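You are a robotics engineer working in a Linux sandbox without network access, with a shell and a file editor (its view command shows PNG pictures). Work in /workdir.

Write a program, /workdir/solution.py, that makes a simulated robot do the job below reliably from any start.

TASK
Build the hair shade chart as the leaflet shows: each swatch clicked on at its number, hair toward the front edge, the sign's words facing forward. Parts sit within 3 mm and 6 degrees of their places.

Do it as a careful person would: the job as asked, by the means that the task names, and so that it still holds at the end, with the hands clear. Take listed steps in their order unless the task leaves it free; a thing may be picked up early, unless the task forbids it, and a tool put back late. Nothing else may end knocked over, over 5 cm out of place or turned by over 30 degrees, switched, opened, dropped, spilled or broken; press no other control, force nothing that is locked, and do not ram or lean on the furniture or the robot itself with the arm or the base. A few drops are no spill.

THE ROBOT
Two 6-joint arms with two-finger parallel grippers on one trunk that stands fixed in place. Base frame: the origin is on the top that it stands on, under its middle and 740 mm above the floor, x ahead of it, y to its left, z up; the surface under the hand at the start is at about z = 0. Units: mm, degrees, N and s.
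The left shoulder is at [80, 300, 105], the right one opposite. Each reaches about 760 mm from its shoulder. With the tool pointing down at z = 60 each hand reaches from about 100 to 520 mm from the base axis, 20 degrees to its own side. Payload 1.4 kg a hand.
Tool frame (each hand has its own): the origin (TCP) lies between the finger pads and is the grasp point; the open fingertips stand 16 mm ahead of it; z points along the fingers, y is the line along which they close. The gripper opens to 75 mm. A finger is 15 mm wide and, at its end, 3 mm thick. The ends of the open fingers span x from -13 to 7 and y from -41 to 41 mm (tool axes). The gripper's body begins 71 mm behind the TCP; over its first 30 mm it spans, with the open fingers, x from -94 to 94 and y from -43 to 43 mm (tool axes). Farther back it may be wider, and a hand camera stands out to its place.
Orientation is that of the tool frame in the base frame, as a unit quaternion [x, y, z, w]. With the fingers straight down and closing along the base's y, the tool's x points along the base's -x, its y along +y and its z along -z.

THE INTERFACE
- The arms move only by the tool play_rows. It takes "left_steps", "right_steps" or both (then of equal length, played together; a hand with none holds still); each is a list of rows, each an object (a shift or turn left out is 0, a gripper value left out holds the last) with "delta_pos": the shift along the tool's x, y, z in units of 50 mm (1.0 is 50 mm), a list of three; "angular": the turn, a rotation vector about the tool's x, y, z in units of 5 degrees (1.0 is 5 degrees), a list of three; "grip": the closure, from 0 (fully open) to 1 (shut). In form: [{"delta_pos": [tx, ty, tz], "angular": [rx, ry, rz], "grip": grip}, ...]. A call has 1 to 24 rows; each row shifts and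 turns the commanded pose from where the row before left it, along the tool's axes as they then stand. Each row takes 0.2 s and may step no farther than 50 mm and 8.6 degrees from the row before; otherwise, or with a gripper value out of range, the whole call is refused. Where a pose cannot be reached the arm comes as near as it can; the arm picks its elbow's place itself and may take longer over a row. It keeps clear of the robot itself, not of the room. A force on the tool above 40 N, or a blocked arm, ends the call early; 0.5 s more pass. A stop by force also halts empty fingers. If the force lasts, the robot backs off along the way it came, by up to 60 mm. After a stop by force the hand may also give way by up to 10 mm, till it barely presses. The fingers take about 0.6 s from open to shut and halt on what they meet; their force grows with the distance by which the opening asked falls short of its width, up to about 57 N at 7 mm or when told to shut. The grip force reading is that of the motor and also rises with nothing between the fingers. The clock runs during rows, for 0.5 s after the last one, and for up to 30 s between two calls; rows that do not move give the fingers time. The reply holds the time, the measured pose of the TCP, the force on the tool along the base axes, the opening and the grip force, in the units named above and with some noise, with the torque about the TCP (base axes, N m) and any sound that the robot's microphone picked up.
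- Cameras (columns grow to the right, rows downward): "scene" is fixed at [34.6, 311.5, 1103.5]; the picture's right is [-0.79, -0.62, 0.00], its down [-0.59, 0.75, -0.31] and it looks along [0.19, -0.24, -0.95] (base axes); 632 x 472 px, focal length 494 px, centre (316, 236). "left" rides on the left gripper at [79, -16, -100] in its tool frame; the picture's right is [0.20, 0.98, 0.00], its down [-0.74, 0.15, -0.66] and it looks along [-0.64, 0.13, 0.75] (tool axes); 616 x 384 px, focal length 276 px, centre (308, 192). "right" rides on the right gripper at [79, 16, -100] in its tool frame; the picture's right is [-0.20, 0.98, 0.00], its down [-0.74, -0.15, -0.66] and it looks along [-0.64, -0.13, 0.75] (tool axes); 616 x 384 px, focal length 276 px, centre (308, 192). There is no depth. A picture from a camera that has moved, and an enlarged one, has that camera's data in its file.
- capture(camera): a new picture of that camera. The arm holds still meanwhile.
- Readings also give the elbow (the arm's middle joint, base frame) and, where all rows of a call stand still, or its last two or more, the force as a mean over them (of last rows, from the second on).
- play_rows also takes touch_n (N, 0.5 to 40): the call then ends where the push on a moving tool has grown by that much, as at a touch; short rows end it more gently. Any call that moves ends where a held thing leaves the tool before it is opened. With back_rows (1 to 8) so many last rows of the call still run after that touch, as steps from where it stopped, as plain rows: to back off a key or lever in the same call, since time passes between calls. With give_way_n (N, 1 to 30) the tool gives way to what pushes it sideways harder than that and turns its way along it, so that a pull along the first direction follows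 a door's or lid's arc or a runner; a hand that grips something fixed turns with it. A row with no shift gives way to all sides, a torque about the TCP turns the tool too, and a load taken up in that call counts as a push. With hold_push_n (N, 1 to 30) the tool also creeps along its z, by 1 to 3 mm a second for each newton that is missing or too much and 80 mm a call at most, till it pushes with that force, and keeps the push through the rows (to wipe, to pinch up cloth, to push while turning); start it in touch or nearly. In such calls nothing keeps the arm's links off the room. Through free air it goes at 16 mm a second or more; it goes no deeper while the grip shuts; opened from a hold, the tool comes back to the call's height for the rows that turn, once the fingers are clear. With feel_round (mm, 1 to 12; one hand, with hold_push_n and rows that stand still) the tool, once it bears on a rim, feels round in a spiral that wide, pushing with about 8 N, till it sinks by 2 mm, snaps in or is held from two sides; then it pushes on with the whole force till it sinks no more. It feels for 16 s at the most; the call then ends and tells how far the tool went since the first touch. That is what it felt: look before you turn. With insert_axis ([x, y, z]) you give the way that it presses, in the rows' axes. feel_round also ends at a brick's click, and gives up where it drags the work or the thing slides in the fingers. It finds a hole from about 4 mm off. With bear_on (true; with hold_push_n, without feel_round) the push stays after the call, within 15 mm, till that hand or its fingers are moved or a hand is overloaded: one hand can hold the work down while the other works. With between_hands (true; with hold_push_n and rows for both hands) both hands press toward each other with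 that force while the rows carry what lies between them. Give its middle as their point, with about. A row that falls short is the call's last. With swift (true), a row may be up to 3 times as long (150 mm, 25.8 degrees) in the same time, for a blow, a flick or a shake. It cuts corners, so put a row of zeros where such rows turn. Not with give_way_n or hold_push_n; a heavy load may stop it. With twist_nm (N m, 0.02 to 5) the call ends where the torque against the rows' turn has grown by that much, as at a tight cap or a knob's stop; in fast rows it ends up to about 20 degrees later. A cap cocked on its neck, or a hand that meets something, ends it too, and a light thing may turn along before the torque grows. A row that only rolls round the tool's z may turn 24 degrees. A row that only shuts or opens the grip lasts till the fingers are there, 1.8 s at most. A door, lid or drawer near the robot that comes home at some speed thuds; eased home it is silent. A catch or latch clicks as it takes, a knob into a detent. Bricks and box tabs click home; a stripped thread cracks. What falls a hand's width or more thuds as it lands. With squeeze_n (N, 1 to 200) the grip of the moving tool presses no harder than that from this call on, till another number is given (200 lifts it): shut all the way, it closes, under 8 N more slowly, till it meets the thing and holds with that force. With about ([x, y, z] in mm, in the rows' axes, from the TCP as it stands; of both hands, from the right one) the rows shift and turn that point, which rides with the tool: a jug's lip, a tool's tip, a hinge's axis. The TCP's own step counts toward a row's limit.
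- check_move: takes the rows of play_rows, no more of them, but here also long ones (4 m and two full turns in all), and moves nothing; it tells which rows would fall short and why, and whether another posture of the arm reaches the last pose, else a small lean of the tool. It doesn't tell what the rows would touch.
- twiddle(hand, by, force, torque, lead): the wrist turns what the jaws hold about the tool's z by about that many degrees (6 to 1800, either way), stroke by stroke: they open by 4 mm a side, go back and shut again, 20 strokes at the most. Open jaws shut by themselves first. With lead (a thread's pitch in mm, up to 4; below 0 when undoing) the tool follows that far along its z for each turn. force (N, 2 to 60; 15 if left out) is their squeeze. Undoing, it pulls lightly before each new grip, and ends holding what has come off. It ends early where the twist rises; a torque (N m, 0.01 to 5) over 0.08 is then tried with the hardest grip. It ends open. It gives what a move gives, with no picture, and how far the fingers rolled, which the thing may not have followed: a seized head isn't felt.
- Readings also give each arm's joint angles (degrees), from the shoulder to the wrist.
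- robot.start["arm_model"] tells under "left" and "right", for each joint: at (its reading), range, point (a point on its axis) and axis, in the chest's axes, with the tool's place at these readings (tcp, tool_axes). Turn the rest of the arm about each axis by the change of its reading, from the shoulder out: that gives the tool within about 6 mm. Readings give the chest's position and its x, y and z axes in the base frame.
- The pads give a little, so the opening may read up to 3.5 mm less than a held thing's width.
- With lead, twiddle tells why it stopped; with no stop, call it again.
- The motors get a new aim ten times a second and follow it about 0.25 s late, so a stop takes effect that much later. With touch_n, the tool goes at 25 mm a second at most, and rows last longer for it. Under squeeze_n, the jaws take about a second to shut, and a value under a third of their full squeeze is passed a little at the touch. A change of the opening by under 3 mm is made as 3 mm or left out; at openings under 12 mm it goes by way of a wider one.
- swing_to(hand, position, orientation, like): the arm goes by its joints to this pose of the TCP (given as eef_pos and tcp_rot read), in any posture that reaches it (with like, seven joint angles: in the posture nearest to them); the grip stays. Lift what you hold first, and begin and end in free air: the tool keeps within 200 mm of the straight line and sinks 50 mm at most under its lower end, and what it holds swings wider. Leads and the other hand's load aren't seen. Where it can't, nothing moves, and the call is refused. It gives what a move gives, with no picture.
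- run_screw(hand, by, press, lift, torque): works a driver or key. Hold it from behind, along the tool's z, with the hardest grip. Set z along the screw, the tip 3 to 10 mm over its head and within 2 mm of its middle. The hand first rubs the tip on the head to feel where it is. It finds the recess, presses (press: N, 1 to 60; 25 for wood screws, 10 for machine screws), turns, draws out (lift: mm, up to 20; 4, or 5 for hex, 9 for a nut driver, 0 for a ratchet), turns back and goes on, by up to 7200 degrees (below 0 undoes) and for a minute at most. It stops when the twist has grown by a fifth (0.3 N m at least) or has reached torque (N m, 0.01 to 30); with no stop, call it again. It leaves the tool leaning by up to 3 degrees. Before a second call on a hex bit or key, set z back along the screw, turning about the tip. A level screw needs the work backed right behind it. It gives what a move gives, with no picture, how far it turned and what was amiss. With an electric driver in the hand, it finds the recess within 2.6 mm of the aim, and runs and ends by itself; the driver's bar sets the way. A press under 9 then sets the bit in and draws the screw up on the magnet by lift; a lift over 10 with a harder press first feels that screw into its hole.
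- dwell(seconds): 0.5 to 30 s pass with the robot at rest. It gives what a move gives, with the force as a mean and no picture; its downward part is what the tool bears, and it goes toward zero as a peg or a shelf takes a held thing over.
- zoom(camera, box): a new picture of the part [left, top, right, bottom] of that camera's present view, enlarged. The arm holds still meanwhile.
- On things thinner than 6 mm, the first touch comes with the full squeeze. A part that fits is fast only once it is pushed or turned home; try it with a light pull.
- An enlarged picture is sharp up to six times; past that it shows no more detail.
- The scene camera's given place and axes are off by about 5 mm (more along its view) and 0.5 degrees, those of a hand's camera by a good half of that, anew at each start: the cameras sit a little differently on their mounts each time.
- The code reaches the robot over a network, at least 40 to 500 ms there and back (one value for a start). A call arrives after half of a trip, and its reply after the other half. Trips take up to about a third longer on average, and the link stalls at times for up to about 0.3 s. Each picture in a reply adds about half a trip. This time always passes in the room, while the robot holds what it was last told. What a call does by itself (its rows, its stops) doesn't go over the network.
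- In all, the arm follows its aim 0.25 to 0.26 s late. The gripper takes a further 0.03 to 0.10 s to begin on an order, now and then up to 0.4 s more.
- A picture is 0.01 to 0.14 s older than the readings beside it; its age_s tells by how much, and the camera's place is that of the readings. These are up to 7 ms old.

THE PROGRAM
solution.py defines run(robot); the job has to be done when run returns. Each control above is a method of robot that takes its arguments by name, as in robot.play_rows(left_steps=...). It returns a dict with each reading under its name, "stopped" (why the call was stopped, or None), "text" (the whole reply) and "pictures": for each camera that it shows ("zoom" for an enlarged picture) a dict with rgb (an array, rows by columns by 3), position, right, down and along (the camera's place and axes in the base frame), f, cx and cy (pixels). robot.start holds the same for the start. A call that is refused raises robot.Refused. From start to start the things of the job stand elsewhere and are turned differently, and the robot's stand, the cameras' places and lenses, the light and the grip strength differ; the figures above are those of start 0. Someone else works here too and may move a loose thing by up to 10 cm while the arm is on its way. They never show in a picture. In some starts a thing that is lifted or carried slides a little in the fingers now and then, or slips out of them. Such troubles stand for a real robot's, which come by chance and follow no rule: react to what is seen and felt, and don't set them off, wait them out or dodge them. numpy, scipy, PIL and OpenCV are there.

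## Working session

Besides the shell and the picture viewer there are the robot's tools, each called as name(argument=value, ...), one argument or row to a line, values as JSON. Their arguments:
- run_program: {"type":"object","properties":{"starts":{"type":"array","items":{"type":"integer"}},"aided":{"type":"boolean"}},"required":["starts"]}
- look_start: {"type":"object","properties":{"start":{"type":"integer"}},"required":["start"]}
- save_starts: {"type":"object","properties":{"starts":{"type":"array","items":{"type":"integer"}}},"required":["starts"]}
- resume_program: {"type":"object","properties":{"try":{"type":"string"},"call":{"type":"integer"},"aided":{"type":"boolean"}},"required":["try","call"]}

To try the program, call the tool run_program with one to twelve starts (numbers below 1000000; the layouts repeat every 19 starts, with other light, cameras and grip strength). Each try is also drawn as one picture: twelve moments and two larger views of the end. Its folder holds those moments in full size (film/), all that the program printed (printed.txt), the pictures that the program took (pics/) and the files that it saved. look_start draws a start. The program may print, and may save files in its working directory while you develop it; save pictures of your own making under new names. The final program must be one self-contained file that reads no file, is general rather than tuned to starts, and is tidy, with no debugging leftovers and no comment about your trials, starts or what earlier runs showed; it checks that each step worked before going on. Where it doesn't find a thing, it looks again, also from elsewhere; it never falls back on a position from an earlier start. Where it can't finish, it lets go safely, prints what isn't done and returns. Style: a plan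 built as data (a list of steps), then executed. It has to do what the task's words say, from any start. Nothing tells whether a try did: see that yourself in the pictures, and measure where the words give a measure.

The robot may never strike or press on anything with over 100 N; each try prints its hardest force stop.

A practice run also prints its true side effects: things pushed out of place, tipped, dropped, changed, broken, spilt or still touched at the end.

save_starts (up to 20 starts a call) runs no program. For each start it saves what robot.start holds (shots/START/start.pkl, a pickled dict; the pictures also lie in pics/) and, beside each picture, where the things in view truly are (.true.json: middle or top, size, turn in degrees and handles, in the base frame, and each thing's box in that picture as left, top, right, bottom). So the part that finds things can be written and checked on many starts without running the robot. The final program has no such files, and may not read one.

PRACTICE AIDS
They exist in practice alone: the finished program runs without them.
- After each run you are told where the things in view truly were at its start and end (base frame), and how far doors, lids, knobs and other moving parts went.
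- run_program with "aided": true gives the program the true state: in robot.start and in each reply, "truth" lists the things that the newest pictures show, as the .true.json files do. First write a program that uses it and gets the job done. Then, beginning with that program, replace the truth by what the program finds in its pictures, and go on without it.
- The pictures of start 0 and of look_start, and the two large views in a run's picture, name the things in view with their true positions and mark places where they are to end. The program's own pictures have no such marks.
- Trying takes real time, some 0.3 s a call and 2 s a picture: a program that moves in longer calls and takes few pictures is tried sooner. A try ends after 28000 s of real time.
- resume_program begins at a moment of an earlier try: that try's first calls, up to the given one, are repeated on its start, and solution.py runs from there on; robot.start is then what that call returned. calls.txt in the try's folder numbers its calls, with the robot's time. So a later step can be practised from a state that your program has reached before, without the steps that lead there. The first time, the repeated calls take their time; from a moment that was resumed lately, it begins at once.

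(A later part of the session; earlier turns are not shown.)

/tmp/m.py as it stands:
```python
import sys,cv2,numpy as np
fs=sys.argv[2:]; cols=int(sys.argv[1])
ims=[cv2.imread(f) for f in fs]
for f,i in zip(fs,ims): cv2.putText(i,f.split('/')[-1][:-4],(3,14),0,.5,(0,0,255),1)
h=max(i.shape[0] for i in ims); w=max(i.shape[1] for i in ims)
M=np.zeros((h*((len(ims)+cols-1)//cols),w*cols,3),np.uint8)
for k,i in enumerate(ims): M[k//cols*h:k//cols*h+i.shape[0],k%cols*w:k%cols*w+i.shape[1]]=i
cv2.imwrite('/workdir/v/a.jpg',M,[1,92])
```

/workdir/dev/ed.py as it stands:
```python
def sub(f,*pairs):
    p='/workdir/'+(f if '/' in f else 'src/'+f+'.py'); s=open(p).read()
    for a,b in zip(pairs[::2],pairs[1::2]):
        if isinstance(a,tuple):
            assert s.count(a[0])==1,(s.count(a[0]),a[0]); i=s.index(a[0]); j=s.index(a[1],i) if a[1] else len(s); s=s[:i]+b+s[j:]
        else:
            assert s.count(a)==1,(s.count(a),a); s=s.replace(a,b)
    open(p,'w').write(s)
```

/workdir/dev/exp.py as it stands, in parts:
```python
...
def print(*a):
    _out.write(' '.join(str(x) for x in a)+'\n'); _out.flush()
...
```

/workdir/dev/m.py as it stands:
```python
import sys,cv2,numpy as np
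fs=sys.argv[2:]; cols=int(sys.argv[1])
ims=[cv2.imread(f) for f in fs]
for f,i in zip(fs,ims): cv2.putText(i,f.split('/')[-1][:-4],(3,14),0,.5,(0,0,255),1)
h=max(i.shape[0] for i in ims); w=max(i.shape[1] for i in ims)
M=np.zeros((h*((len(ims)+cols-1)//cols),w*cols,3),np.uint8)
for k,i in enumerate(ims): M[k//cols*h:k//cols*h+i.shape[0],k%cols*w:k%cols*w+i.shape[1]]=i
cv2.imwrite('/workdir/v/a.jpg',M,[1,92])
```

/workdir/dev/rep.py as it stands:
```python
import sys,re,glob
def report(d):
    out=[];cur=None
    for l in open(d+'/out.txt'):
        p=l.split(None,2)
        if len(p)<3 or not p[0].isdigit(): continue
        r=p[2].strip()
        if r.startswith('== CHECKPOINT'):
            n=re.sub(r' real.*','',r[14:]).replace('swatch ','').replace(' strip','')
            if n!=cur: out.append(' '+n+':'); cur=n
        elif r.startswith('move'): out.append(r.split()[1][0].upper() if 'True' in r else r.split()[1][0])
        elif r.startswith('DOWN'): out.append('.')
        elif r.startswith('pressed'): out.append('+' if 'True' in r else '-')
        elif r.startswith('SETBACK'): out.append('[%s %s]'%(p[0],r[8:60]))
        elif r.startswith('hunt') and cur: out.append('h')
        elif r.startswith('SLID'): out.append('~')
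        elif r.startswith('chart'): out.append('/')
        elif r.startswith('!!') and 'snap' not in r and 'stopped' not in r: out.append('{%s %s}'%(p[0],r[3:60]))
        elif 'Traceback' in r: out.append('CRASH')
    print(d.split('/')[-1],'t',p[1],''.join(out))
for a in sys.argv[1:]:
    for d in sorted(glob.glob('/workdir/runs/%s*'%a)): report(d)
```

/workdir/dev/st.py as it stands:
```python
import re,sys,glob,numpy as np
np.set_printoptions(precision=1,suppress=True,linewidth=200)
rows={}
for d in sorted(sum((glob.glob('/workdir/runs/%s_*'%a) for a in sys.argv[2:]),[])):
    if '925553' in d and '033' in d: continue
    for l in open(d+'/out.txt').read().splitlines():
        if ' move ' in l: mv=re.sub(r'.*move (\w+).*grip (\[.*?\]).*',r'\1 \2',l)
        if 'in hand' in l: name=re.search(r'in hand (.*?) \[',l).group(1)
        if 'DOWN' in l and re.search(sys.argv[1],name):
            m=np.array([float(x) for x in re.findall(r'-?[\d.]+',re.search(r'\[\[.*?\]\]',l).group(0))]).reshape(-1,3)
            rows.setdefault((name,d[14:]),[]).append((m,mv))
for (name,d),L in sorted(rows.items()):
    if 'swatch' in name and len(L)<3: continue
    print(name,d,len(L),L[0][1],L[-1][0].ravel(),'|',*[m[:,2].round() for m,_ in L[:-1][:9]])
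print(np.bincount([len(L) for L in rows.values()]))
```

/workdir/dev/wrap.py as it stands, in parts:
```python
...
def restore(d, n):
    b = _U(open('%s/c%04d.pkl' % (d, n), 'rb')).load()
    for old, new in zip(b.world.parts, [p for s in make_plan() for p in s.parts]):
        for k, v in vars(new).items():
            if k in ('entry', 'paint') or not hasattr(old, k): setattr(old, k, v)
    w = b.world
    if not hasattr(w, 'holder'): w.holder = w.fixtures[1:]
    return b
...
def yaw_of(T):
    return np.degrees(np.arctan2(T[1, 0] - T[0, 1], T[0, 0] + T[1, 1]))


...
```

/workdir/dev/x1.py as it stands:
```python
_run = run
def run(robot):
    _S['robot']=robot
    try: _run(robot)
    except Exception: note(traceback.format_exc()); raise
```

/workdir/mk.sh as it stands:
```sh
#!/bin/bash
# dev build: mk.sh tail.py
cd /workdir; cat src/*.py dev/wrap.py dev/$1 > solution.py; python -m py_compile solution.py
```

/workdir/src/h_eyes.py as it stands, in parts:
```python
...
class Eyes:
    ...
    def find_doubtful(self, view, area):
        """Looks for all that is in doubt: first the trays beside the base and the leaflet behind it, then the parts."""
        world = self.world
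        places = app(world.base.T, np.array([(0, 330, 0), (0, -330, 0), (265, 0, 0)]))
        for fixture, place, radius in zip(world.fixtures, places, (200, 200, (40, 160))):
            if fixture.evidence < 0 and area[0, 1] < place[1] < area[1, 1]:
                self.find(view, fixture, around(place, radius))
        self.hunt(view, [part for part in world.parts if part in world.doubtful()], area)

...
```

```bash
cd /workdir && cat src/e_find.py
```

```text
# ---------------------------------------------------------------- finding things

TABLE = np.array([[70, -600], [660, 680]])


class Relief:
    """The height of the table and of some (shape, pose) pairs on it, in cells of a millimetre."""

    ORIGIN, SIZE = np.array([-100, -700]), np.array([900, 1450])

    def __init__(self, parts):
        heights = np.zeros(self.SIZE, np.float32)
        for shape, T in parts:
            for box in shape.boxes:
                corners = app(T, grid(*box))
                cells = corners[:, :2] - self.ORIGIN
                lo = np.clip(cells.min(0), 0, self.SIZE - 1).astype(int)
                hi = np.clip(cells.max(0) + 2, lo + 1, self.SIZE).astype(int)
                mask = np.zeros(hi - lo, np.uint8)
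                cv2.fillConvexPoly(mask, cv2.convexHull(np.rint(cells - lo)[:, ::-1].astype(np.int32)), 1)
                x, y = np.ogrid[lo[0]:hi[0], lo[1]:hi[1]]
                top = np.full(mask.shape, corners[:, 2].max())
                for n in (T[:3, :3] * np.sign(T[2, :3])).T[np.abs(T[2, :3]) > 0.3]:
                    top = np.minimum(top, ((corners @ n).max() - n[:2] @ self.ORIGIN - n[0] * x - n[1] * y) / n[2])
                heights[x, y] = np.maximum(heights[x, y], top * mask)
        self.maps = {0: (10 * heights).astype(np.int16)}

    def under(self, P, margin=0):
        """The greatest height within a margin of each point."""
        if margin not in self.maps:
            self.maps[margin] = cv2.dilate(self.maps[0], cv2.getStructuringElement(cv2.MORPH_ELLIPSE, (2 * margin + 1,) * 2))
        ij = np.clip(P[..., :2] - self.ORIGIN + 0.5, 0, self.SIZE - 1).astype(int)
        return self.maps[margin][ij[..., 0], ij[..., 1]] / 10

    def clearance(self, P, margin):
        return (P[..., 2] - self.under(P, margin)).min(-1)


def rested(thing, T, floor, eye):
    """The poses in which a level thing, seen from an eye, may be at rest on what lies under it: level, or tipped over an edge."""
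    centre = app(T, thing.middle)
    P = app(T, grid(*np.linspace(thing.shape.lo + 1e-3, thing.shape.hi - 1e-3, 9).T))
    P = P[P[:, 2] < P[:, 2].min() + 0.1]
    ground = floor.under(centre[:2] + 0.92 * (P[:, :2] - centre[:2]))
    planes = [(z, 0, 0) for z in (ground.max(), *floor.under(centre[:2] + grid([-5, 5], [-5, 5])))]
    if np.ptp(ground) > 1:
        planes.append(linprog([1, 0, 0], -np.c_[np.ones(len(P)), P[:, :2] - centre[:2]], -ground,
                              bounds=[(None, None)] + [(-0.4, 0.4)] * 2).x)
    foot, ray = np.r_[centre[:2], P[0, 2]], (eye - centre) / (eye - centre)[2]
    return [shift(*(z - foot[2]) * ray) @ turned_about(foot, rotv([dy, -dx, 0])) @ T
            for z, dx, dy in np.unique(np.round(planes, 3), axis=0)]


def is_borne(thing, T, floor):
    """Whether a thing neither sinks into what lies under it, nor hangs in the air, nor would tip over."""
    P = app(T, np.vstack([coat(box, 0, 5)[:, :3] for box in thing.shape.boxes]))
    inward, air = 2 * unit((P.mean(0) - P) * (1, 1, 0)), P[:, 2] - floor.under(P, 1)
    footing = cv2.convexHull(np.float32(P[air < max(air.min(), 0) + 1.5, :2]))
    steady = cv2.pointPolygonTest(footing, app(T, thing.middle)[:2].tolist(), True) > -3
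    return steady and floor.clearance(P + inward, 0) > -2 and air.min() < 3


def paint_scores(view, thing, R, p):
    """How well the colours of a picture agree with each of many poses."""
    scale = view.f / norm(p.mean(0) - view.T[:3, 3])
    toward = (unit(view.T[:3, 3] - p)[:, None] @ R)[:, 0]
    total = 0
    for colour, points in thing.paint:
        uv = view.project(points[:, :3] @ R.transpose(0, 2, 1) + p[:, None])
        like = np.where(view.shows(uv, 0), view.colours(uv, view.likeness(colour, scale)) / 255, 0.25)
        weight = np.maximum(toward @ points[:, 3:].T, 0) * np.maximum(R[:, 2] @ points[:, 3:].T, 0.35)
        total += np.sqrt(((like * weight).sum(1) + 0.004) / (weight.sum(1) + 0.01))
    return (total / len(thing.paint)) ** 2


def edge_scores(view, shape, R, p, slack):
    """How near to edges of the picture a shape's own come in each of many poses. The slack is in millimetres."""
    P, D, N1, N2, _ = np.split(np.random.default_rng(0).permutation(shape.edges)[:70], [3, 6, 9, 12], axis=1)
    uv, ahead = (view.project(Q @ R.transpose(0, 2, 1) + p[:, None]) for Q in (P, P + D))
    toward = (unit(view.T[:3, 3] - p)[:, None] @ R)[:, 0]
    width = 1.5 + slack * view.f / norm(view.T[:3, 3] - p)[:, None]
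    near = np.maximum(0, 1 - view.edge_gaps(uv, (ahead - uv)[..., ::-1] * [-1, 1]) / width)
    weight = np.maximum(toward @ N1.T, toward @ N2.T) > 0
    return (np.where(view.shows(uv), near, 0.15) * weight).sum(1) / (weight.sum(1) + 1)


def guesses(view, thing, area, stance, floor, keep):
    """Level poses within an area at which the picture has a thing's colours and edges, the best first."""
    rng = np.random.default_rng(0)
    lift, centre = -(thing.shape.corners @ stance[2]).min(), thing.shape.boxes[0].mean(1)
    reach = norm(thing.shape.hi - thing.shape.lo) / 2
    stride = 2 + 0.08 * reach

    def poses(X):
        R = Rotation.from_rotvec(np.outer(X[:, 2], UP), degrees=True).as_matrix() @ stance
        return R, np.c_[X[:, :2] - (R @ centre)[:, :2], lift + floor.under(X)]

    def best_apart(X, scores, count):
        kept = []
        for _ in range(count):
            kept.append(X[scores.argmax()])
            dx, dy, turn = (X - kept[-1]).T
            away = np.hypot(dx, dy)
            scores = scores - 0.015 * (away < reach) - 3 * ((away < 1.5 * stride) & (np.cos(np.radians(turn)) > 0.94))
        return np.array(kept)

    def proposals(colour, points, count):
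        chance = (view.colours(spots, view.likeness(colour, scale)) / 255) ** 4 * view.shows(spots) + 1e-15
        uv = spots[rng.choice(len(spots), count, p=chance / chance.sum())]
        X = np.c_[view.onto(uv, 15)[:, :2], rng.uniform(-1, 1, count) * thing.swivel]
        R, p = poses(X)
        point = (R @ points[rng.integers(len(points), size=count), :3, None])[:, :, 0] + p
        X[:, :2] = np.clip(X[:, :2] + (view.onto(uv, point[:, 2:]) - point)[:, :2], *area)
        return X

    spots = view.project(np.c_[rng.uniform(*area, (100000, 2)), np.full(100000, 15)])
    scale = view.f / norm(np.r_[area.mean(0), 0] - view.T[:3, 3])
    telling = [(colour, points) for colour, points in thing.paint if (points[:, 3:] @ stance[2]).max() > -0.5][:2]
    X = np.vstack([proposals(colour, points, 8000 // len(telling)) for colour, points in telling])
    scores = paint_scores(view, thing, *poses(X))
    for spread, parents in ((1, 16), (0.6, 12), (0.4, 6), (0.25, 3), (0.12, 2)):
        X = best_apart(X, scores, parents * keep)
        noise = rng.normal(size=(len(X), 40, 3)) * (stride, stride, np.degrees(stride / reach))
        X = np.vstack([X, (X[:, None] + spread * noise).reshape(-1, 3)])
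        R, p = poses(X)
        scores = paint_scores(view, thing, R, p) + edge_scores(view, thing.shape, R, p, 0.6 * spread * stride)
    return [pose(R, p) for R, p in zip(*poses(best_apart(X, scores, keep)))]


class Sighting:
    """A thing's pose as fitted to a view, with the evidence of colours, edges and fine detail."""

    def __init__(self, view, thing, T, sigma, blockers=(), axes=None, tries=300):
        border = 3 * max(sigma[:3]) * view.f / norm(T[:3, 3] - view.T[:3, 3]) + 15
        self.view = view.around(app(T, thing.shape.corners), border)
        frame = pose(None, app(T, thing.shape.boxes[0].mean(1))) if axes is None else axes
        self.fit = fit([self.view], [(thing.shape, T)], frame, sigma, blockers, tries, 3)
        self.T, self.edges = self.fit.move @ T, self.fit.score
        self.paint, self.marks = self.looks_like(thing)
        self.score = self.paint + self.edges + 0.5 * self.marks
        eye = view.T[:3, 3]
        self.shown = self.fit.count / (1 + len(thing.shape.outline(app(inv(self.T), eye))[0]))
        belied = sum(norm(app(self.T, thing.middle) - point) < 12 and norm(eye - source) < 40 for point, source in thing.mirages)
        self.evidence = self.score - thing.proof - 0.4 * belied - 2 * max(0, 0.25 - self.shown)

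    def looks_like(self, thing):
        return (paint_scores(self.view, thing, self.T[None, :3, :3], self.T[None, :3, 3])[0],
                max(thing.marks(self.view, self.T @ twin) for twin in thing.twins()))


def search(view, thing, area, floor, blockers=(), keep=6):
    """The likeliest sighting of a thing within an area."""
    found, loose = [], 1.5 + 0.012 * norm(thing.shape.hi - thing.shape.lo)

    def consider(T, sigma, tries=300, doubt=0.0):
        seen = Sighting(view, thing, T, sigma, blockers, tries=tries)
        seen.evidence -= doubt + (0.15 if thing.pinches and not is_borne(thing, seen.T, floor) else 0)
        found.append(seen)
        found.sort(key=lambda seen: -seen.evidence)

    for tried, stance in enumerate(thing.stances, 1):
        for guess in guesses(view, thing, area, stance, floor, keep):
            for T in rested(thing, guess, floor, view.T[:3, 3]) if thing.pinches else [guess]:
                consider(T, (loose, loose, 0, 0, 0, 18 / loose), doubt=0.1 * (tried > thing.usual))
            if found[0].evidence > 0.35:
                break
        if tried >= thing.usual and found[0].evidence > 0.25:
            return found[0]
    for T in [seen.T for seen in found[:3]] + [thing.T] if thing.pinches else ():
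        if T is not None:
            consider(T, (3, 3, 2, *[24 / loose] * 3), 2000, 0.1)
    return found[0]
```

```bash
cd /workdir && ls v/w80; sed -n 66,90p v/w80/l.txt | cut -c1-200; python3 dev/m.py 2 v/w80/s0009_cal.jpg v/w80/s0010_cal.jpg v/w80/s0011_cal.jpg v/w80/s0001_survey.jpg
```

```text
c0000.pkl
l.txt
s.txt
s0001_survey.jpg
s0002_cal.jpg
s0003_cal.jpg
s0004_cal.jpg
s0005_cal.jpg
s0006_cal.jpg
s0007_cal.jpg
s0008_cal.jpg
s0009_cal.jpg
s0010_cal.jpg
s0011_cal.jpg
  look left False [ 5.83 0.41 3.44 2.39 1.66 -1.11] sigma [19.28 17.75 15.43 2.94 2.78 2.94] 0.72 1835
  look left False [-0.62 1.86 0.98 0.53 0.5 -0.22] sigma [3.79 3.78 2.91 0.81 0.84 0.65] 0.66 2271
  look left False [-1.55 -1.87 0.98 -0.49 0.09 -0.18] sigma [3.61 4.03 3.17 0.75 0.8 0.66] 0.63 1581
  hunt natural strip [230.38 381.29 6. ] 0 0 [0.57 0.66 0. 0.14]
  look left False [-2.07 -8.75 7.75 -2.26 0.1 0. ] sigma [3.25 3.59 2.49 0.58 0.58 0.57] 0.58 1544
  review left tray [ 3.48 -1.78 -0. -0. 0. 0.07] [0.26 0.38 0. 0.64] [251.73 391.04 -0. ]
  DISMISS left tray [251.73 391.04 -0. ]
  review natural strip [-0.26 0.16 -0. -0. -0. 0.2 ] [0.55 0.72 0. 0.72] [230.38 381.29 6. ]
  review warm strip [-1.09 -8.96 0. -0. -0. 0.07] [0.61 0.5 0. 0.95] [454.03 402.11 -0. ]
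  review fashion strip [ 0.45 0.34 0. 0. -0. -0. ] [0.62 0.75 0. 0.8 ] [337.67 382.5 5.9 ]
  find left tray [332.39 118.79 0. ] 0 0 [0.27 0.78 0.33 0.09]
  look left False [-1.93 4.21 -2.33 0.21 -0.55 0.29] sigma [3.51 3.01 2.85 0.61 0.58 0.55] 0.51 1080
  review natural strip [ 0.28 0.16 -0. 0. -0. 0.09] [0.47 0.67 0. 0.56] [230.12 381.45 6. ]
  review warm strip [-8.44 -7.69 0. -0. 0. 0.12] [0.48 0.42 0. 0.88] [454.03 402.11 -0. ]
  DISMISS warm strip [454.03 402.11 -0. ]
  review fashion strip [-0.43 0.1 -0. 0. 0. 0.32] [0.76 0.75 0. 0.8 ] [337.67 382.5 5.9 ]
  hunt warm strip [445.18 382.84 6.27] 0 1 [0.77 0.76 0. 0.18]
== CHECKPOINT  real 305 cpu 300 rss 416
```

View /workdir/v/a.jpg

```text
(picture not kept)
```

```bash
cd /workdir && grep -n "def alltruth" -A14 dev/lib.py; cat > /tmp/t.py <<'EOF'
exec(open('/workdir/dev/lib.py').read())
import glob
R=[]
for f in sorted(glob.glob('/workdir/runs/03[123]_*')+glob.glob('/workdir/runs/029_*')):
    c=sorted(glob.glob(f+'/c[0-9]*.pkl'))
    if not c: continue
    try: b=restore(f,int(c[0][-8:-4]))
    except Exception as e: print(f,e); continue
    w=b.world
    print(f[-18:], np.round(w.base.T[:2,3]), round(yaw_of(w.base.T)), *[(np.round((t.T-w.base.T)[:2,3]),round(yaw_of(t.T))) for t in w.trays+[w.leaflet] if t.T is not None])
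EOF
python3 /tmp/t.py
```

```text
95:def alltruth(s):
96-    T={}
97-    for k in os.listdir('/workdir/shots'):
98-        if int(k)%19==s%19:
99-            for cam in ['scene','left','right']:
100-                for t in json.load(open(f'/workdir/shots/{k}/pics/000_{cam}.true.json'))['things']: T[(t['name'],tuple(np.round(np.array(t['centre'])/4)))]=t
101-    return list(T.values())
102-def errors(w,s):
103-    """rigid offset of the world from the truth, and each thing's remaining error"""
104-    tr=alltruth(s); ts=[t for t in [w.base]+w.parts if t.T is not None]
105-    C=np.array([app(t.T,(t.shape.lo+t.shape.hi)/2 if not isinstance(t,Swatch) else (-19.3,0,8.5)) for t in ts]); key=lambda t:type(t).__name__.lower() if not isinstance(t,Sign) else 'chart sign'
106-    cand=[np.array([x['centre'] for x in tr if key(t) in x['name']]) for t in ts]
107-    M=shift(*(cand[0][0]-C[0])[:2])
108-    for _ in range(3):
109-        D=np.array([c[norm(c-p).argmin()] for c,p in zip(cand,app(M,C))]); ok=norm(D-app(M,C))<25
/runs/029_start119 [336.  49.] -1 (array([ -1., 324.]), -2) (array([  -7., -299.]), 0) (array([194.,  47.]), -2)
/runs/029_start123 [290. 110.] -1 (array([ -9., 324.]), 1) (array([  -2., -286.]), 1) (array([172.,  15.]), 2)
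/runs/029_start124 [355.  45.] 0 (array([-18., 322.]), 0) (array([ -21., -292.]), 0) (array([176., -77.]), 0)
/runs/029_start132 [357.  70.] 2 (array([-13., 311.]), 0) (array([  -9., -310.]), 0) (array([189., -36.]), 0)
ns/029_start220022 [335.  60.] 0 (array([  8., 310.]), 0) (array([   4., -309.]), -1) (array([203., -19.]), 0)
ns/029_start440044 [335.  64.] -3 (array([-11., 294.]), 1) (array([  -2., -315.]), 1) (array([189., -23.]), 1)
/runs/031_start137 [337.  84.] -3 (array([-13., 295.]), 0) (array([  -8., -326.]), 0) (array([194., -33.]), 1)
/runs/031_start142 [290. 108.] -1 (array([-12., 329.]), 0) (array([  -9., -292.]), 0) (array([177.,  20.]), 2)
/runs/031_start143 [354.  68.] 0 (array([-21., 322.]), 0) (array([ -19., -292.]), 0) (array([177., -76.]), 0)
/runs/031_start150 [337.  68.] -4 (array([ -3., 314.]), 0) (array([  -5., -307.]), 0) (array([204., -46.]), -1)
/runs/031_start151 [342.  64.] 1 (array([ -8., 311.]), 0) (array([ -12., -309.]), 0) (array([188., -37.]), -1)
ns/031_start440044 [340.  96.] -3 (array([-12., 295.]), 1) (array([  -7., -325.]), 0) (array([194., -31.]), 1)
/runs/032_start153 [329. 112.] 4 (array([ -6., 320.]), 0) (array([  -6., -303.]), -3) (array([186., -45.]), 2)
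/runs/032_start154 [326.  77.] 0 (array([  4., 311.]), 0) (array([   5., -310.]), 0) (array([205., -18.]), 1)
/runs/032_start157 [341.  60.] -1 (array([ -3., 324.]), -1) (array([  -7., -300.]), 0) (array([194.,  46.]), -2)
/runs/032_start159 [340.  97.] -1 (array([-15., 289.]), 0) (array([ -11., -332.]), 1) (array([ 177., -113.]), 2)
/runs/032_start160 [340.  57.] -3 (array([-13., 325.]), 0) (array([ -10., -297.]), 0) (array([190.,  13.]), -2)
/runs/032_start166 [349.   8.] -2 (array([ -9., 351.]), 0) (array([ -17., -303.]), 0) (array([184.,  39.]), -1)
ns/033_start319963 [335.  93.] -1 (array([ -6., 288.]), 0) (array([  -6., -334.]), 0) (array([178., -43.]), 1)
ns/033_start448335 [337.  38.] 2 (array([  1., 331.]), 0) (array([  -2., -288.]), 0) (array([191.,  35.]), 3)
ns/033_start777518 [351.  58.] 2 (array([-10., 321.]), 1) (array([  -9., -301.]), 0) (array([183.,  -7.]), 0)
ns/033_start861643 [328.  11.] 0 (array([ -1., 345.]), 1) (array([  -0., -306.]), 0) (array([192.,  29.]), -1)
ns/033_start923204 [332.  11.] 0 (array([  3., 317.]), 0) (array([   4., -303.]), 0) (array([206.,   3.]), 0)
ns/033_start925553 [460.  56.] 5 (array([-100.,  329.]), 1) (array([ -67., -326.]), -2) (array([ 99., -54.]), -1)
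```

```bash
cd /workdir && cat > /tmp/e.py <<'EOF'
exec(open('/workdir/dev/ed.py').read())
sub('h_eyes', '(200, 200, (40, 160))', '(110, 110, (40, 160))', '(0, 330, 0), (0, -330, 0)', '(0, 320, 0), (0, -320, 0)')
sub('e_find', '''        X = np.vstack([X, (X[:, None] + spread * noise).reshape(-1, 3)])
''', '''        X = np.vstack([X, (X[:, None] + spread * noise).reshape(-1, 3)])
        X[:, :2] = np.clip(X[:, :2], *area)
''')
EOF
python3 /tmp/e.py && (python3 dev/t28.py 80,106 > /tmp/a.txt 2>&1 & python3 dev/t28.py 27,20 > /tmp/b.txt 2>&1; wait; cat /tmp/a.txt /tmp/b.txt);  grep -h "tray\|leaflet\| look left\|warm" v/w80/l.txt v/w27/l.txt | cut -c1-200
```

```text
80 rms [0.3 0.4 0.4] doubt | bad | trays [336. 380.] [ 335. -240.] looks 55 60 65 81 74 73 66 63 55 66 cpu 144
106 rms [0.5 0.7 0.4] doubt | bad | trays [336. 381.] [ 334. -240.] looks 60 68 61 79 80 68 74 66 69 76 cpu 176
20 rms [0.4 0.8 0.3] doubt | bad | trays [335. 430.] [ 331. -192.] looks 63 66 78 83 80 71 71 63 69 74 cpu 133
27 rms [0.6 0.7 0.4] doubt | bad | trays [335. 379.] [ 335. -240.] looks 62 70 66 79 77 67 75 69 75 75 cpu 106
  find left tray [251.73 391. -0. ] 0 0 [ 0.24 0.63 0.42 -0.08]
  find right tray [ 335.96 -238.79 -0. ] 0 0 [ 0.3 0.6 1. -0.05]
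  find leaflet [539.61 50.85 5.57] 0 60 [0.35 0.63 0.79 0.13]
  hunt warm strip [453.97 402.24 -0. ] 0 0 [0.69 0.74 0. 0.33]
  review right tray [ 0.09 0.88 -0. 0. -0. -0.06] [0.49 0.76 0. 0.85] [ 335.96 -238.79 -0. ]
  review right tray [-0. 0.22 -0. 0. -0. -0.17] [0.41 0.92 0. 0.4 ] [ 336.05 -237.92 -0. ]
  look left False [ 5.8 0.41 3.51 2.38 1.66 -1.18] sigma [19.28 17.75 15.43 2.94 2.78 2.94] 0.73 1835
  look left False [-0.73 1.87 0.88 0.53 0.53 -0.21] sigma [3.79 3.78 2.91 0.81 0.84 0.65] 0.66 2265
  look left False [-0.33 -1.77 1.07 -0.5 -0.06 -0.04] sigma [3.61 4.02 3.17 0.75 0.8 0.66] 0.63 1580
  look left False [-5.71 -8.41 5.9 -1.92 0.58 -0.48] sigma [3.25 3.59 2.49 0.58 0.58 0.57] 0.55 1541
  review left tray [ 3.25 -1.55 -0. -0. 0. -0.21] [0.27 0.38 0. 0.63] [251.73 391. -0. ]
  DISMISS left tray [251.73 391. -0. ]
  review warm strip [-1.58 -9.13 0. 0. -0. -0.46] [0.61 0.52 0. 0.95] [453.97 402.24 -0. ]
  find left tray [339.29 382.59 0. ] 0 0 [0.39 0.71 0.62 0.15]
  look left False [-0.41 3.55 -1.87 0.08 -0.67 0.17] sigma [3.53 3. 2.85 0.61 0.58 0.55] 0.66 1019
  review left tray [-0.04 -0.01 -0. -0. -0. 0.13] [0.33 0.8 0. 0.43] [339.29 382.59 0. ]
  review warm strip [-4.2 -1.86 -0. -0. -0. -0.27] [0.23 0.3 0. 0.89] [453.97 402.24 -0. ]
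  DISMISS warm strip [453.97 402.24 -0. ]
  hunt warm strip [445.35 382.22 6. ] 0 0 [0.77 0.71 0. 0.38]
  find left tray [325.76 386.22 -0. ] 0 0 [0.42 0.73 0.98 0.2 ]
  find right tray [ 328.63 -232.18 -0. ] 0 0 [0.56 0.64 0.99 0.24]
  find leaflet [519.57 72.84 5.57] -2 60 [0.39 0.58 1. 0.12]
  hunt warm strip [432.42 386.34 5.9 ] 0 0 [0.73 0.78 0. 0.41]
  review right tray [-0.18 -1.17 -0. 0. -0. -0.1 ] [0.51 0.81 0. 0.68] [ 328.63 -232.18 -0. ]
  review right tray [-0.03 0.48 -0. 0. 0. -0.01] [0.42 0.92 0. 0.42] [ 328.45 -233.35 -0. ]
  look left False [-9.57 9.44 1.12 0.31 -2.45 -0.73] sigma [19.31 17.76 15.49 2.94 2.78 2.94] 0.67 1530
  look left False [ 1.5 0.96 1.04 0.07 -0.13 -0.53] sigma [3.79 3.81 2.96 0.81 0.85 0.66] 0.75 2083
  look left False [-2.84 -4.58 2.15 -0.33 -0.07 -0.24] sigma [3.57 4.05 3.1 0.75 0.8 0.65] 0.69 1916
  review warm strip [ 0.31 0.38 -0. -0. 0. -0.04] [0.32 0.84 0. 0.46] [432.42 386.34 5.9 ]
  look left False [-0.91 2.13 -1.12 -0.03 -0.44 0.12] sigma [3.18 3.4 2.45 0.57 0.58 0.56] 0.75 1785
  review left tray [ 0.09 0.18 -0. 0. -0. 0. ] [0.39 0.83 0. 0.62] [325.76 386.22 -0. ]
  review warm strip [ 0.46 -0.1 -0. 0. 0. -0.15] [0.74 0.81 0. 0.95] [432.42 386.34 5.9 ]
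  look left False [-0.46 0.21 2.25 -0.13 -0.7 -0.03] sigma [3.48 2.91 2.78 0.61 0.57 0.54] 0.75 1346
  review left tray [-0.24 -0.32 -0. -0. -0. -0. ] [0.35 0.88 0. 0.57] [325.85 386.4 -0. ]
  review warm strip [0.09 0.25 0. 0. 0. 0.08] [0.76 0.7 0. 0.83] [432.88 386.23 5.9 ]
```

```bash
cd /workdir && ./mk.sh x1.py && rm -rf keep/src_034pre && cp -r src keep/src_034 && python3 -c "
import random
random.seed(34)
print([(s,s%19) for s in [random.randrange(1000,999999) for _ in range(12)]], [s%19 for s in (925553,448335,80)])"
```

```text
[(555628, 11), (375417, 15), (615200, 18), (30016, 15), (885291, 5), (241451, 18), (943297, 4), (32361, 4), (926039, 17), (408954, 17), (383411, 10), (995931, 8)] [6, 11, 4]
```

run_program(
  starts=[925553,555628,375417,615200,885291,926039],
)

```text
start 925553: the program ran to its end; ended at 1655 s after 622 calls; force stops 0; side effects: none; picture: runs/034_start925553/film.png
truly, at the start (base frame, mm): chart base middle [343.0, 55.0, 15.0], turned -88.0 degrees; sign post middle [445.0, -198.0, 41.0], turned -20.0 degrees; sign post middle [297.0, -335.0, 41.0], turned -43.0 degrees; chart sign middle [475.0, -243.0, 37.0], turned -89.0 degrees; fashion shade strip middle [337.0, 391.0, 16.0], turned -89.0 degrees; natural shade strip middle [229.0, 389.0, 16.0], turned -89.0 degrees; warm shade strip middle [486.0, 462.0, 17.0], turned -78.0 degrees; hair swatch middle [305.0, -298.0, 14.0], turned -89.0 degrees; hair swatch middle [390.0, -243.0, 14.0], turned -89.0 degrees; hair swatch middle [217.0, -194.0, 14.0], turned -89.0 degrees; hair swatch middle [301.0, -139.0, 14.0], turned -89.0 degrees; hair swatch middle [387.0, -137.0, 14.0], turned -89.0 degrees; hair swatch middle [219.0, -300.0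, 14.0], turned -89.0 degrees; hair swatch middle [303.0, -192.0, 14.0], turned -89.0 degrees; hair swatch middle [304.0, -245.0, 14.0], turned -89.0 degrees; hair swatch middle [218.0, -247.0, 14.0], turned -89.0 degrees
truly, at the end (base frame, mm): chart base middle [343.0, 55.0, 15.0], turned -88.0 degrees; sign post middle [474.0, -42.0, 51.0], turned 91.0 degrees; sign post middle [468.0, 158.0, 51.0], turned -88.0 degrees; chart sign middle [471.0, 57.0, 63.0], turned -88.0 degrees; fashion shade strip middle [239.0, 53.0, 26.0], turned -89.0 degrees; natural shade strip middle [407.0, 57.0, 26.0], turned -89.0 degrees; warm shade strip middle [323.0, 55.0, 26.0], turned -88.0 degrees; hair swatch middle [398.0, 134.0, 29.0], turned -88.0 degrees; hair swatch middle [399.0, 83.0, 29.0], turned -89.0 degrees; hair swatch middle [400.0, 30.0, 29.0], turned -89.0 degrees; hair swatch middle [402.0, -22.0, 29.0], turned -87.0 degrees; hair swatch middle [314.0, 133.0, 29.0], turned -89.0 degrees; hair swatch middle [315.0, 80.0, 29.0], turned -88.0 degrees; hair swatch middle [316.0, 29.0, 29.0], turned -89.0 degrees; hair swatch middle [318.0, -23.0, 29.0], turned -89.0 degrees; hair swatch middle [231.0, 79.0, 29.0], turned -89.0 degrees
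Setback: stopped in row 5 (right hand): the held thing left the tool; the commanded pose is now the measured one
Setback: stopped in row 5 (right hand): the held thing left the tool; the commanded pose is now the measured one
The shade chart is built.

start 555628: the program ran to its end; ended at 1031 s after 489 calls; force stops 0; side effects: none; picture: runs/034_start555628/film.png
truly, at the start (base frame, mm): chart base middle [337.0, 48.0, 15.0], turned -88.0 degrees; sign post middle [229.0, -407.0, 35.0], turned -68.0 degrees; sign post middle [427.0, -363.0, 41.0], turned 7.0 degrees; chart sign middle [470.0, -240.0, 37.0], turned -90.0 degrees; fashion shade strip middle [335.0, 380.0, 16.0], turned -90.0 degrees; natural shade strip middle [227.0, 380.0, 16.0], turned -90.0 degrees; warm shade strip middle [443.0, 380.0, 16.0], turned -90.0 degrees; hair swatch middle [299.0, -291.0, 14.0], turned -90.0 degrees; hair swatch middle [385.0, -238.0, 14.0], turned -90.0 degrees; hair swatch middle [213.0, -185.0, 14.0], turned -90.0 degrees; hair swatch middle [299.0, -132.0, 14.0], turned -90.0 degrees; hair swatch middle [385.0, -132.0, 14.0], turned -90.0 degrees; hair swatch middle [217.0, -295.0, 14.0], turned -10.0 degrees; hair swatch middle [299.0, -185.0, 14.0], turned -90.0 degrees; hair swatch middle [299.0, -238.0, 14.0], turned -90.0 degrees; hair swatch middle [213.0, -238.0, 14.0], turned -90.0 degrees
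truly, at the end (base frame, mm): chart base middle [337.0, 48.0, 15.0], turned -88.0 degrees; sign post middle [461.0, 152.0, 51.0], turned -88.0 degrees; sign post middle [468.0, -48.0, 51.0], turned 92.0 degrees; chart sign middle [465.0, 51.0, 63.0], turned -88.0 degrees; fashion shade strip middle [233.0, 44.0, 26.0], turned -88.0 degrees; natural shade strip middle [401.0, 50.0, 26.0], turned -88.0 degrees; warm shade strip middle [317.0, 47.0, 26.0], turned -88.0 degrees; hair swatch middle [391.0, 128.0, 29.0], turned -88.0 degrees; hair swatch middle [393.0, 76.0, 29.0], turned -88.0 degrees; hair swatch middle [394.0, 24.0, 29.0], turned -88.0 degrees; hair swatch middle [396.0, -28.0, 29.0], turned -88.0 degrees; hair swatch middle [306.0, 125.0, 29.0], turned -88.0 degrees; hair swatch middle [308.0, 73.0, 29.0], turned -89.0 degrees; hair swatch middle [310.0, 22.0, 29.0], turned -89.0 degrees; hair swatch middle [312.0, -30.0, 29.0], turned -90.0 degrees; hair swatch middle [223.0, 122.0, 29.0], turned -87.0 degrees
The shade chart is built.

start 375417: the program ran to its end; ended at 1365 s after 531 calls; force stops 0; side effects: none; picture: runs/034_start375417/film.png
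truly, at the start (base frame, mm): chart base middle [338.0, 38.0, 15.0], turned -88.0 degrees; sign post middle [447.0, -464.0, 35.0], turned 31.0 degrees; sign post middle [331.0, -453.0, 35.0], turned 34.0 degrees; chart sign middle [470.0, -290.0, 37.0], turned -90.0 degrees; fashion shade strip middle [335.0, 330.0, 16.0], turned -90.0 degrees; natural shade strip middle [227.0, 330.0, 16.0], turned -90.0 degrees; warm shade strip middle [473.0, 369.0, 16.0], turned 75.0 degrees; hair swatch middle [305.0, -362.0, 14.0], turned 49.0 degrees; hair swatch middle [385.0, -288.0, 14.0], turned -90.0 degrees; hair swatch middle [213.0, -235.0, 14.0], turned -90.0 degrees; hair swatch middle [299.0, -182.0, 14.0], turned -90.0 degrees; hair swatch middle [385.0, -182.0, 14.0], turned -90.0 degrees; hair swatch middle [213.0, -341.0, 14.0], turned -90.0 degrees; hair swatch middle [299.0, -235.0, 14.0], turned -90.0 degrees; hair swatch middle [299.0, -288.0, 14.0], turned -90.0 degrees; hair swatch middle [203.0, -290.0, 14.0], turned -102.0 degrees
truly, at the end (base frame, mm): chart base middle [338.0, 38.0, 15.0], turned -88.0 degrees; sign post middle [468.0, -58.0, 51.0], turned 92.0 degrees; sign post middle [463.0, 142.0, 51.0], turned -88.0 degrees; chart sign middle [465.0, 43.0, 63.0], turned -88.0 degrees; fashion shade strip middle [234.0, 35.0, 26.0], turned -88.0 degrees; natural shade strip middle [402.0, 40.0, 26.0], turned -88.0 degrees; warm shade strip middle [317.0, 38.0, 26.0], turned -89.0 degrees; hair swatch middle [393.0, 117.0, 29.0], turned -88.0 degrees; hair swatch middle [394.0, 66.0, 29.0], turned -88.0 degrees; hair swatch middle [395.0, 13.0, 29.0], turned -87.0 degrees; hair swatch middle [397.0, -38.0, 29.0], turned -89.0 degrees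; hair swatch middle [308.0, 116.0, 29.0], turned -89.0 degrees; hair swatch middle [310.0, 64.0, 29.0], turned -90.0 degrees; hair swatch middle [311.0, 12.0, 29.0], turned -88.0 degrees; hair swatch middle [312.0, -40.0, 29.0], turned -89.0 degrees; hair swatch middle [224.0, 113.0, 29.0], turned -89.0 degrees
The shade chart is built.

start 615200: the program ran to its end; ended at 1263 s after 589 calls; force stops 0; side effects: none; picture: runs/034_start615200/film.png
truly, at the start (base frame, mm): chart base middle [346.0, 69.0, 15.0], turned -89.0 degrees; sign post middle [435.0, -369.0, 41.0], turned 44.0 degrees; sign post middle [349.0, -328.0, 41.0], turned -82.0 degrees; chart sign middle [470.0, -240.0, 37.0], turned -90.0 degrees; fashion shade strip middle [335.0, 380.0, 16.0], turned -90.0 degrees; natural shade strip middle [227.0, 380.0, 16.0], turned -90.0 degrees; warm shade strip middle [443.0, 380.0, 16.0], turned -90.0 degrees; hair swatch middle [299.0, -291.0, 14.0], turned -90.0 degrees; hair swatch middle [385.0, -238.0, 14.0], turned -90.0 degrees; hair swatch middle [213.0, -185.0, 14.0], turned -90.0 degrees; hair swatch middle [299.0, -132.0, 14.0], turned -90.0 degrees; hair swatch middle [385.0, -132.0, 14.0], turned -90.0 degrees; hair swatch middle [213.0, -291.0, 14.0], turned -90.0 degrees; hair swatch middle [299.0, -185.0, 14.0], turned -90.0 degrees; hair swatch middle [299.0, -238.0, 14.0], turned -90.0 degrees; hair swatch middle [213.0, -238.0, 14.0], turned -90.0 degrees
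truly, at the end (base frame, mm): chart base middle [346.0, 69.0, 15.0], turned -89.0 degrees; sign post middle [472.0, 172.0, 51.0], turned -88.0 degrees; sign post middle [476.0, -28.0, 51.0], turned 91.0 degrees; chart sign middle [474.0, 71.0, 63.0], turned -89.0 degrees; fashion shade strip middle [241.0, 67.0, 26.0], turned -89.0 degrees; natural shade strip middle [410.0, 70.0, 26.0], turned -89.0 degrees; warm shade strip middle [326.0, 68.0, 26.0], turned -89.0 degrees; hair swatch middle [401.0, 148.0, 29.0], turned -89.0 degrees; hair swatch middle [402.0, 96.0, 29.0], turned -89.0 degrees; hair swatch middle [403.0, 44.0, 29.0], turned -89.0 degrees; hair swatch middle [404.0, -8.0, 29.0], turned -90.0 degrees; hair swatch middle [317.0, 146.0, 29.0], turned -88.0 degrees; hair swatch middle [318.0, 94.0, 29.0], turned -89.0 degrees; hair swatch middle [319.0, 43.0, 29.0], turned -92.0 degrees; hair swatch middle [320.0, -10.0, 29.0], turned -91.0 degrees; hair swatch middle [232.0, 144.0, 29.0], turned -89.0 degrees
Setback: it does not go in
The shade chart is built.

start 885291: the program ran to its end; ended at 1315 s after 583 calls; force stops 0; side effects: none; picture: runs/034_start885291/film.png
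truly, at the start (base frame, mm): chart base middle [341.0, 60.0, 15.0], turned -91.0 degrees; sign post middle [439.0, -156.0, 41.0], turned 57.0 degrees; sign post middle [437.0, -364.0, 41.0], turned 176.0 degrees; chart sign middle [470.0, -240.0, 37.0], turned -90.0 degrees; fashion shade strip middle [339.0, 383.0, 16.0], turned -91.0 degrees; natural shade strip middle [231.0, 386.0, 16.0], turned -91.0 degrees; warm shade strip middle [447.0, 461.0, 16.0], turned 95.0 degrees; hair swatch middle [299.0, -291.0, 14.0], turned -90.0 degrees; hair swatch middle [385.0, -238.0, 14.0], turned -90.0 degrees; hair swatch middle [213.0, -185.0, 14.0], turned -90.0 degrees; hair swatch middle [299.0, -132.0, 14.0], turned -90.0 degrees; hair swatch middle [385.0, -132.0, 14.0], turned -90.0 degrees; hair swatch middle [213.0, -291.0, 14.0], turned -90.0 degrees; hair swatch middle [299.0, -185.0, 14.0], turned -90.0 degrees; hair swatch middle [299.0, -238.0, 14.0], turned -90.0 degrees; hair swatch middle [213.0, -238.0, 14.0], turned -90.0 degrees
truly, at the end (base frame, mm): chart base middle [341.0, 60.0, 15.0], turned -91.0 degrees; sign post middle [468.0, -42.0, 51.0], turned 89.0 degrees; sign post middle [470.0, 158.0, 51.0], turned -90.0 degrees; chart sign middle [469.0, 57.0, 63.0], turned -91.0 degrees; fashion shade strip middle [238.0, 61.0, 26.0], turned -91.0 degrees; natural shade strip middle [406.0, 59.0, 26.0], turned -91.0 degrees; warm shade strip middle [322.0, 60.0, 26.0], turned -91.0 degrees; hair swatch middle [400.0, 137.0, 29.0], turned -89.0 degrees; hair swatch middle [399.0, 85.0, 29.0], turned -90.0 degrees; hair swatch middle [398.0, 33.0, 29.0], turned -91.0 degrees; hair swatch middle [398.0, -19.0, 29.0], turned -91.0 degrees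; hair swatch middle [315.0, 139.0, 29.0], turned -92.0 degrees; hair swatch middle [315.0, 86.0, 29.0], turned -91.0 degrees; hair swatch middle [314.0, 35.0, 29.0], turned -91.0 degrees; hair swatch middle [314.0, -18.0, 29.0], turned -90.0 degrees; hair swatch middle [231.0, 139.0, 29.0], turned -90.0 degrees
Setback: no hand can take it
Setback: no hand can take it
Setback: no hand can take it
Setback: no hand can take it
The shade chart is built.

start 926039: the program ran to its end; ended at 1147 s after 539 calls; force stops 0; side effects: none; picture: runs/034_start926039/film.png
truly, at the start (base frame, mm): chart base middle [339.0, 67.0, 15.0], turned -94.0 degrees; sign post middle [530.0, -294.0, 9.0], turned -1.0 degrees; sign post middle [375.0, -428.0, 9.0], turned -104.0 degrees; chart sign middle [470.0, -240.0, 37.0], turned -90.0 degrees; fashion shade strip middle [335.0, 380.0, 16.0], turned -90.0 degrees; natural shade strip middle [227.0, 380.0, 16.0], turned -90.0 degrees; warm shade strip middle [443.0, 380.0, 16.0], turned -90.0 degrees; hair swatch middle [299.0, -291.0, 14.0], turned -90.0 degrees; hair swatch middle [385.0, -238.0, 14.0], turned -90.0 degrees; hair swatch middle [213.0, -185.0, 14.0], turned -90.0 degrees; hair swatch middle [299.0, -132.0, 14.0], turned -90.0 degrees; hair swatch middle [385.0, -132.0, 14.0], turned -90.0 degrees; hair swatch middle [213.0, -291.0, 14.0], turned -90.0 degrees; hair swatch middle [299.0, -185.0, 14.0], turned -90.0 degrees; hair swatch middle [297.0, -242.0, 14.0], turned 71.0 degrees; hair swatch middle [213.0, -238.0, 14.0], turned -90.0 degrees
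truly, at the end (base frame, mm): chart base middle [339.0, 67.0, 15.0], turned -94.0 degrees; sign post middle [473.0, 158.0, 51.0], turned -93.0 degrees; sign post middle [460.0, -41.0, 51.0], turned 86.0 degrees; chart sign middle [467.0, 58.0, 63.0], turned -94.0 degrees; fashion shade strip middle [235.0, 74.0, 26.0], turned -94.0 degrees; natural shade strip middle [402.0, 63.0, 26.0], turned -94.0 degrees; warm shade strip middle [319.0, 68.0, 26.0], turned -94.0 degrees; hair swatch middle [400.0, 141.0, 29.0], turned -94.0 degrees; hair swatch middle [396.0, 89.0, 29.0], turned -93.0 degrees; hair swatch middle [393.0, 38.0, 29.0], turned -94.0 degrees; hair swatch middle [390.0, -14.0, 29.0], turned -94.0 degrees; hair swatch middle [317.0, 146.0, 29.0], turned -93.0 degrees; hair swatch middle [314.0, 94.0, 29.0], turned -93.0 degrees; hair swatch middle [310.0, 42.0, 29.0], turned -94.0 degrees; hair swatch middle [307.0, -9.0, 29.0], turned -95.0 degrees; hair swatch middle [233.0, 152.0, 29.0], turned -94.0 degrees
The shade chart is built.
```

```bash
cd /workdir; python3 dev/rep.py 034 2>&1 | cut -c1-220 | head -70; python3 dev/st.py strip 034 | tail -25
```

```text
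034_start375417 t 1365  natural:L. warm:L. fashion:L./ 1.0:rL.+ 4.0:R..+ 7.0:rR..+ 10.0:R.+/ 5.6:R........+ 6.4:rR.+ 8.3:R.+ 9.5:R.+/ V2:rR.+ B1:R.+ T3:R.+ S1:R.+/ left post:rL. right post:R./ sign:R../ end:
034_start555628 t 1031  natural:L. warm:L. fashion:L./ 1.0:rL.+ 4.0:R.+ 7.0:R.+ 10.0:R..+/ 5.6:R.+ 6.4:R.+ 8.3:R.+ 9.5:R.+/ V2:R.+ B1:rR.. T3:L. S1:R.+/ left post:rL. right post:R./ sign:R../ end:
034_start615200 t 1263  natural:LL........[87 it does not go in]/hL. warm:L. fashion:L./ 1.0:rrL.+ 4.0:R.+ 7.0:R.+ 10.0:R.+/ 5.6:R.+ 6.4:rR.+ 8.3:R.+ 9.5:R..+/ V2:rR.+ B1:R.+ T3:R.+ S1:R.+/ left post:rL. right post:rR./ 
034_start885291 t 1315  natural:L. warm:L. fashion:L./ 1.0:rL.+ 4.0:R.+ 7.0:R.+ 10.0:R.+/ 5.6:rrr[229 no hand can take it]/[246 no hand can take it]/[264 no hand can take it]/[282 no hand can take it]/ 6.4:rR.+ 8.3:R.+ 9
034_start925553 t 1655  natural:L. warm:L. fashion:L./hhhhhhhhhhhhhh natural:L warm:L/hhhhhhhhhhhhhh 1.0:rL.+ 4.0:R.+ 7.0:R.+ 10.0:R.+/hhhhhhhhhh 1.0:L 4.0:L 7.0:L 10.0:R/hhhhhhhhhh 5.6:R.+ 6.4:rrR.+ 8.3:R.+ 9.5:R.+/hhhh
034_start926039 t 1147  natural:L. warm:L. fashion:L./ 1.0:rL.+ 4.0:R.+ 7.0:R.+ 10.0:R.+/ natural:L/ 5.6:R.+ 6.4:rR.+ 8.3:R.+ 9.5:R..+/ V2:rR.+ B1:R.+ T3:R.+ S1:R.+/ left post:rhrrhL. right post:rR./ sign:R../ end:
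fashion strip 034_start375417 1 left [ 0. -0.26 -0.97] [ 0.3 -0.1 -0.3  0.7 -0.1 -0.3] |
fashion strip 034_start555628 1 left [ 0. -0.26 -0.97] [-0.1 -0.3 -0.3 -0.3 -0.3 -0.7] |
fashion strip 034_start615200 1 left [ 0. -0.13 -0.99] [-0.2 -0.4  0.1 -0.5 -0.4 -0.8] |
fashion strip 034_start885291 1 left [ 0. -0.26 -0.97] [-0.5 -0.5 -0.5 -0.1 -0.5 -0.9] |
fashion strip 034_start925553 1 left [ 0. -0.13 -0.99] [ 0.9 -0.8  1.1  0.4 -0.8 -1.1] |
fashion strip 034_start926039 1 left [ 0. -0.26 -0.97] [ 0.  -0.1 -0.1  0.3 -0.1 -0.7] |
natural strip 034_start375417 1 left [ 0. -0.26 -0.97] [ 0.6 -0.9 -0.   0.4 -0.9 -1.6] |
natural strip 034_start555628 1 left [ 0. -0.13 -0.99] [-0.4  1.3 -2.4 -0.3  1.3 -1.2] |
natural strip 034_start615200 9 left [ 0. -0. -1.] [-0.1 -0.3 -0.3 -0.4 -0.3 -1.4] | [12.  6.] [11.  5.] [11.  5.] [12.  6.] [12.  5.] [12.  6.] [11.  5.] [12.  5.]
natural strip 034_start885291 1 left [ 0. -0.13 -0.99] [ 0.2 -0.1 -1.  -0.1 -0.1 -1.5] |
natural strip 034_start925553 1 left [ 0. -0.13 -0.99] [ 0.1  0.3  0.1 -1.1  0.3 -0.7] |
natural strip 034_start926039 1 left [ 0. -0.13 -0.99] [-0.3 -0.6 -0.2 -0.5 -0.6 -1.6] |
warm strip 034_start375417 1 left [ 0. -0.26 -0.97] [ 0.6 -0.2  0.1  0.6 -0.2 -1.2] |
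warm strip 034_start555628 1 left [ 0. -0.26 -0.97] [ 0.  -0.4 -0.2  0.5 -0.4 -1.3] |
warm strip 034_start615200 1 left [ 0. -0.26 -0.97] [-1.  -0.  -0.7 -0.9 -0.  -1.9] |
warm strip 034_start885291 1 left [ 0. -0.26 -0.97] [ 0.5 -0.5 -0.7  0.4 -0.5 -1.8] |
warm strip 034_start925553 1 left [ 0.12 0.13 -0.98] [ 0.3  0.3 -0.9 -0.1  0.3 -0.8] |
warm strip 034_start926039 1 left [ 0. -0.26 -0.97] [ 0.  -0.7 -0.1 -0.4 -0.7 -1.1] |
[ 0 17  0  0  0  0  0  0  0  1]
```

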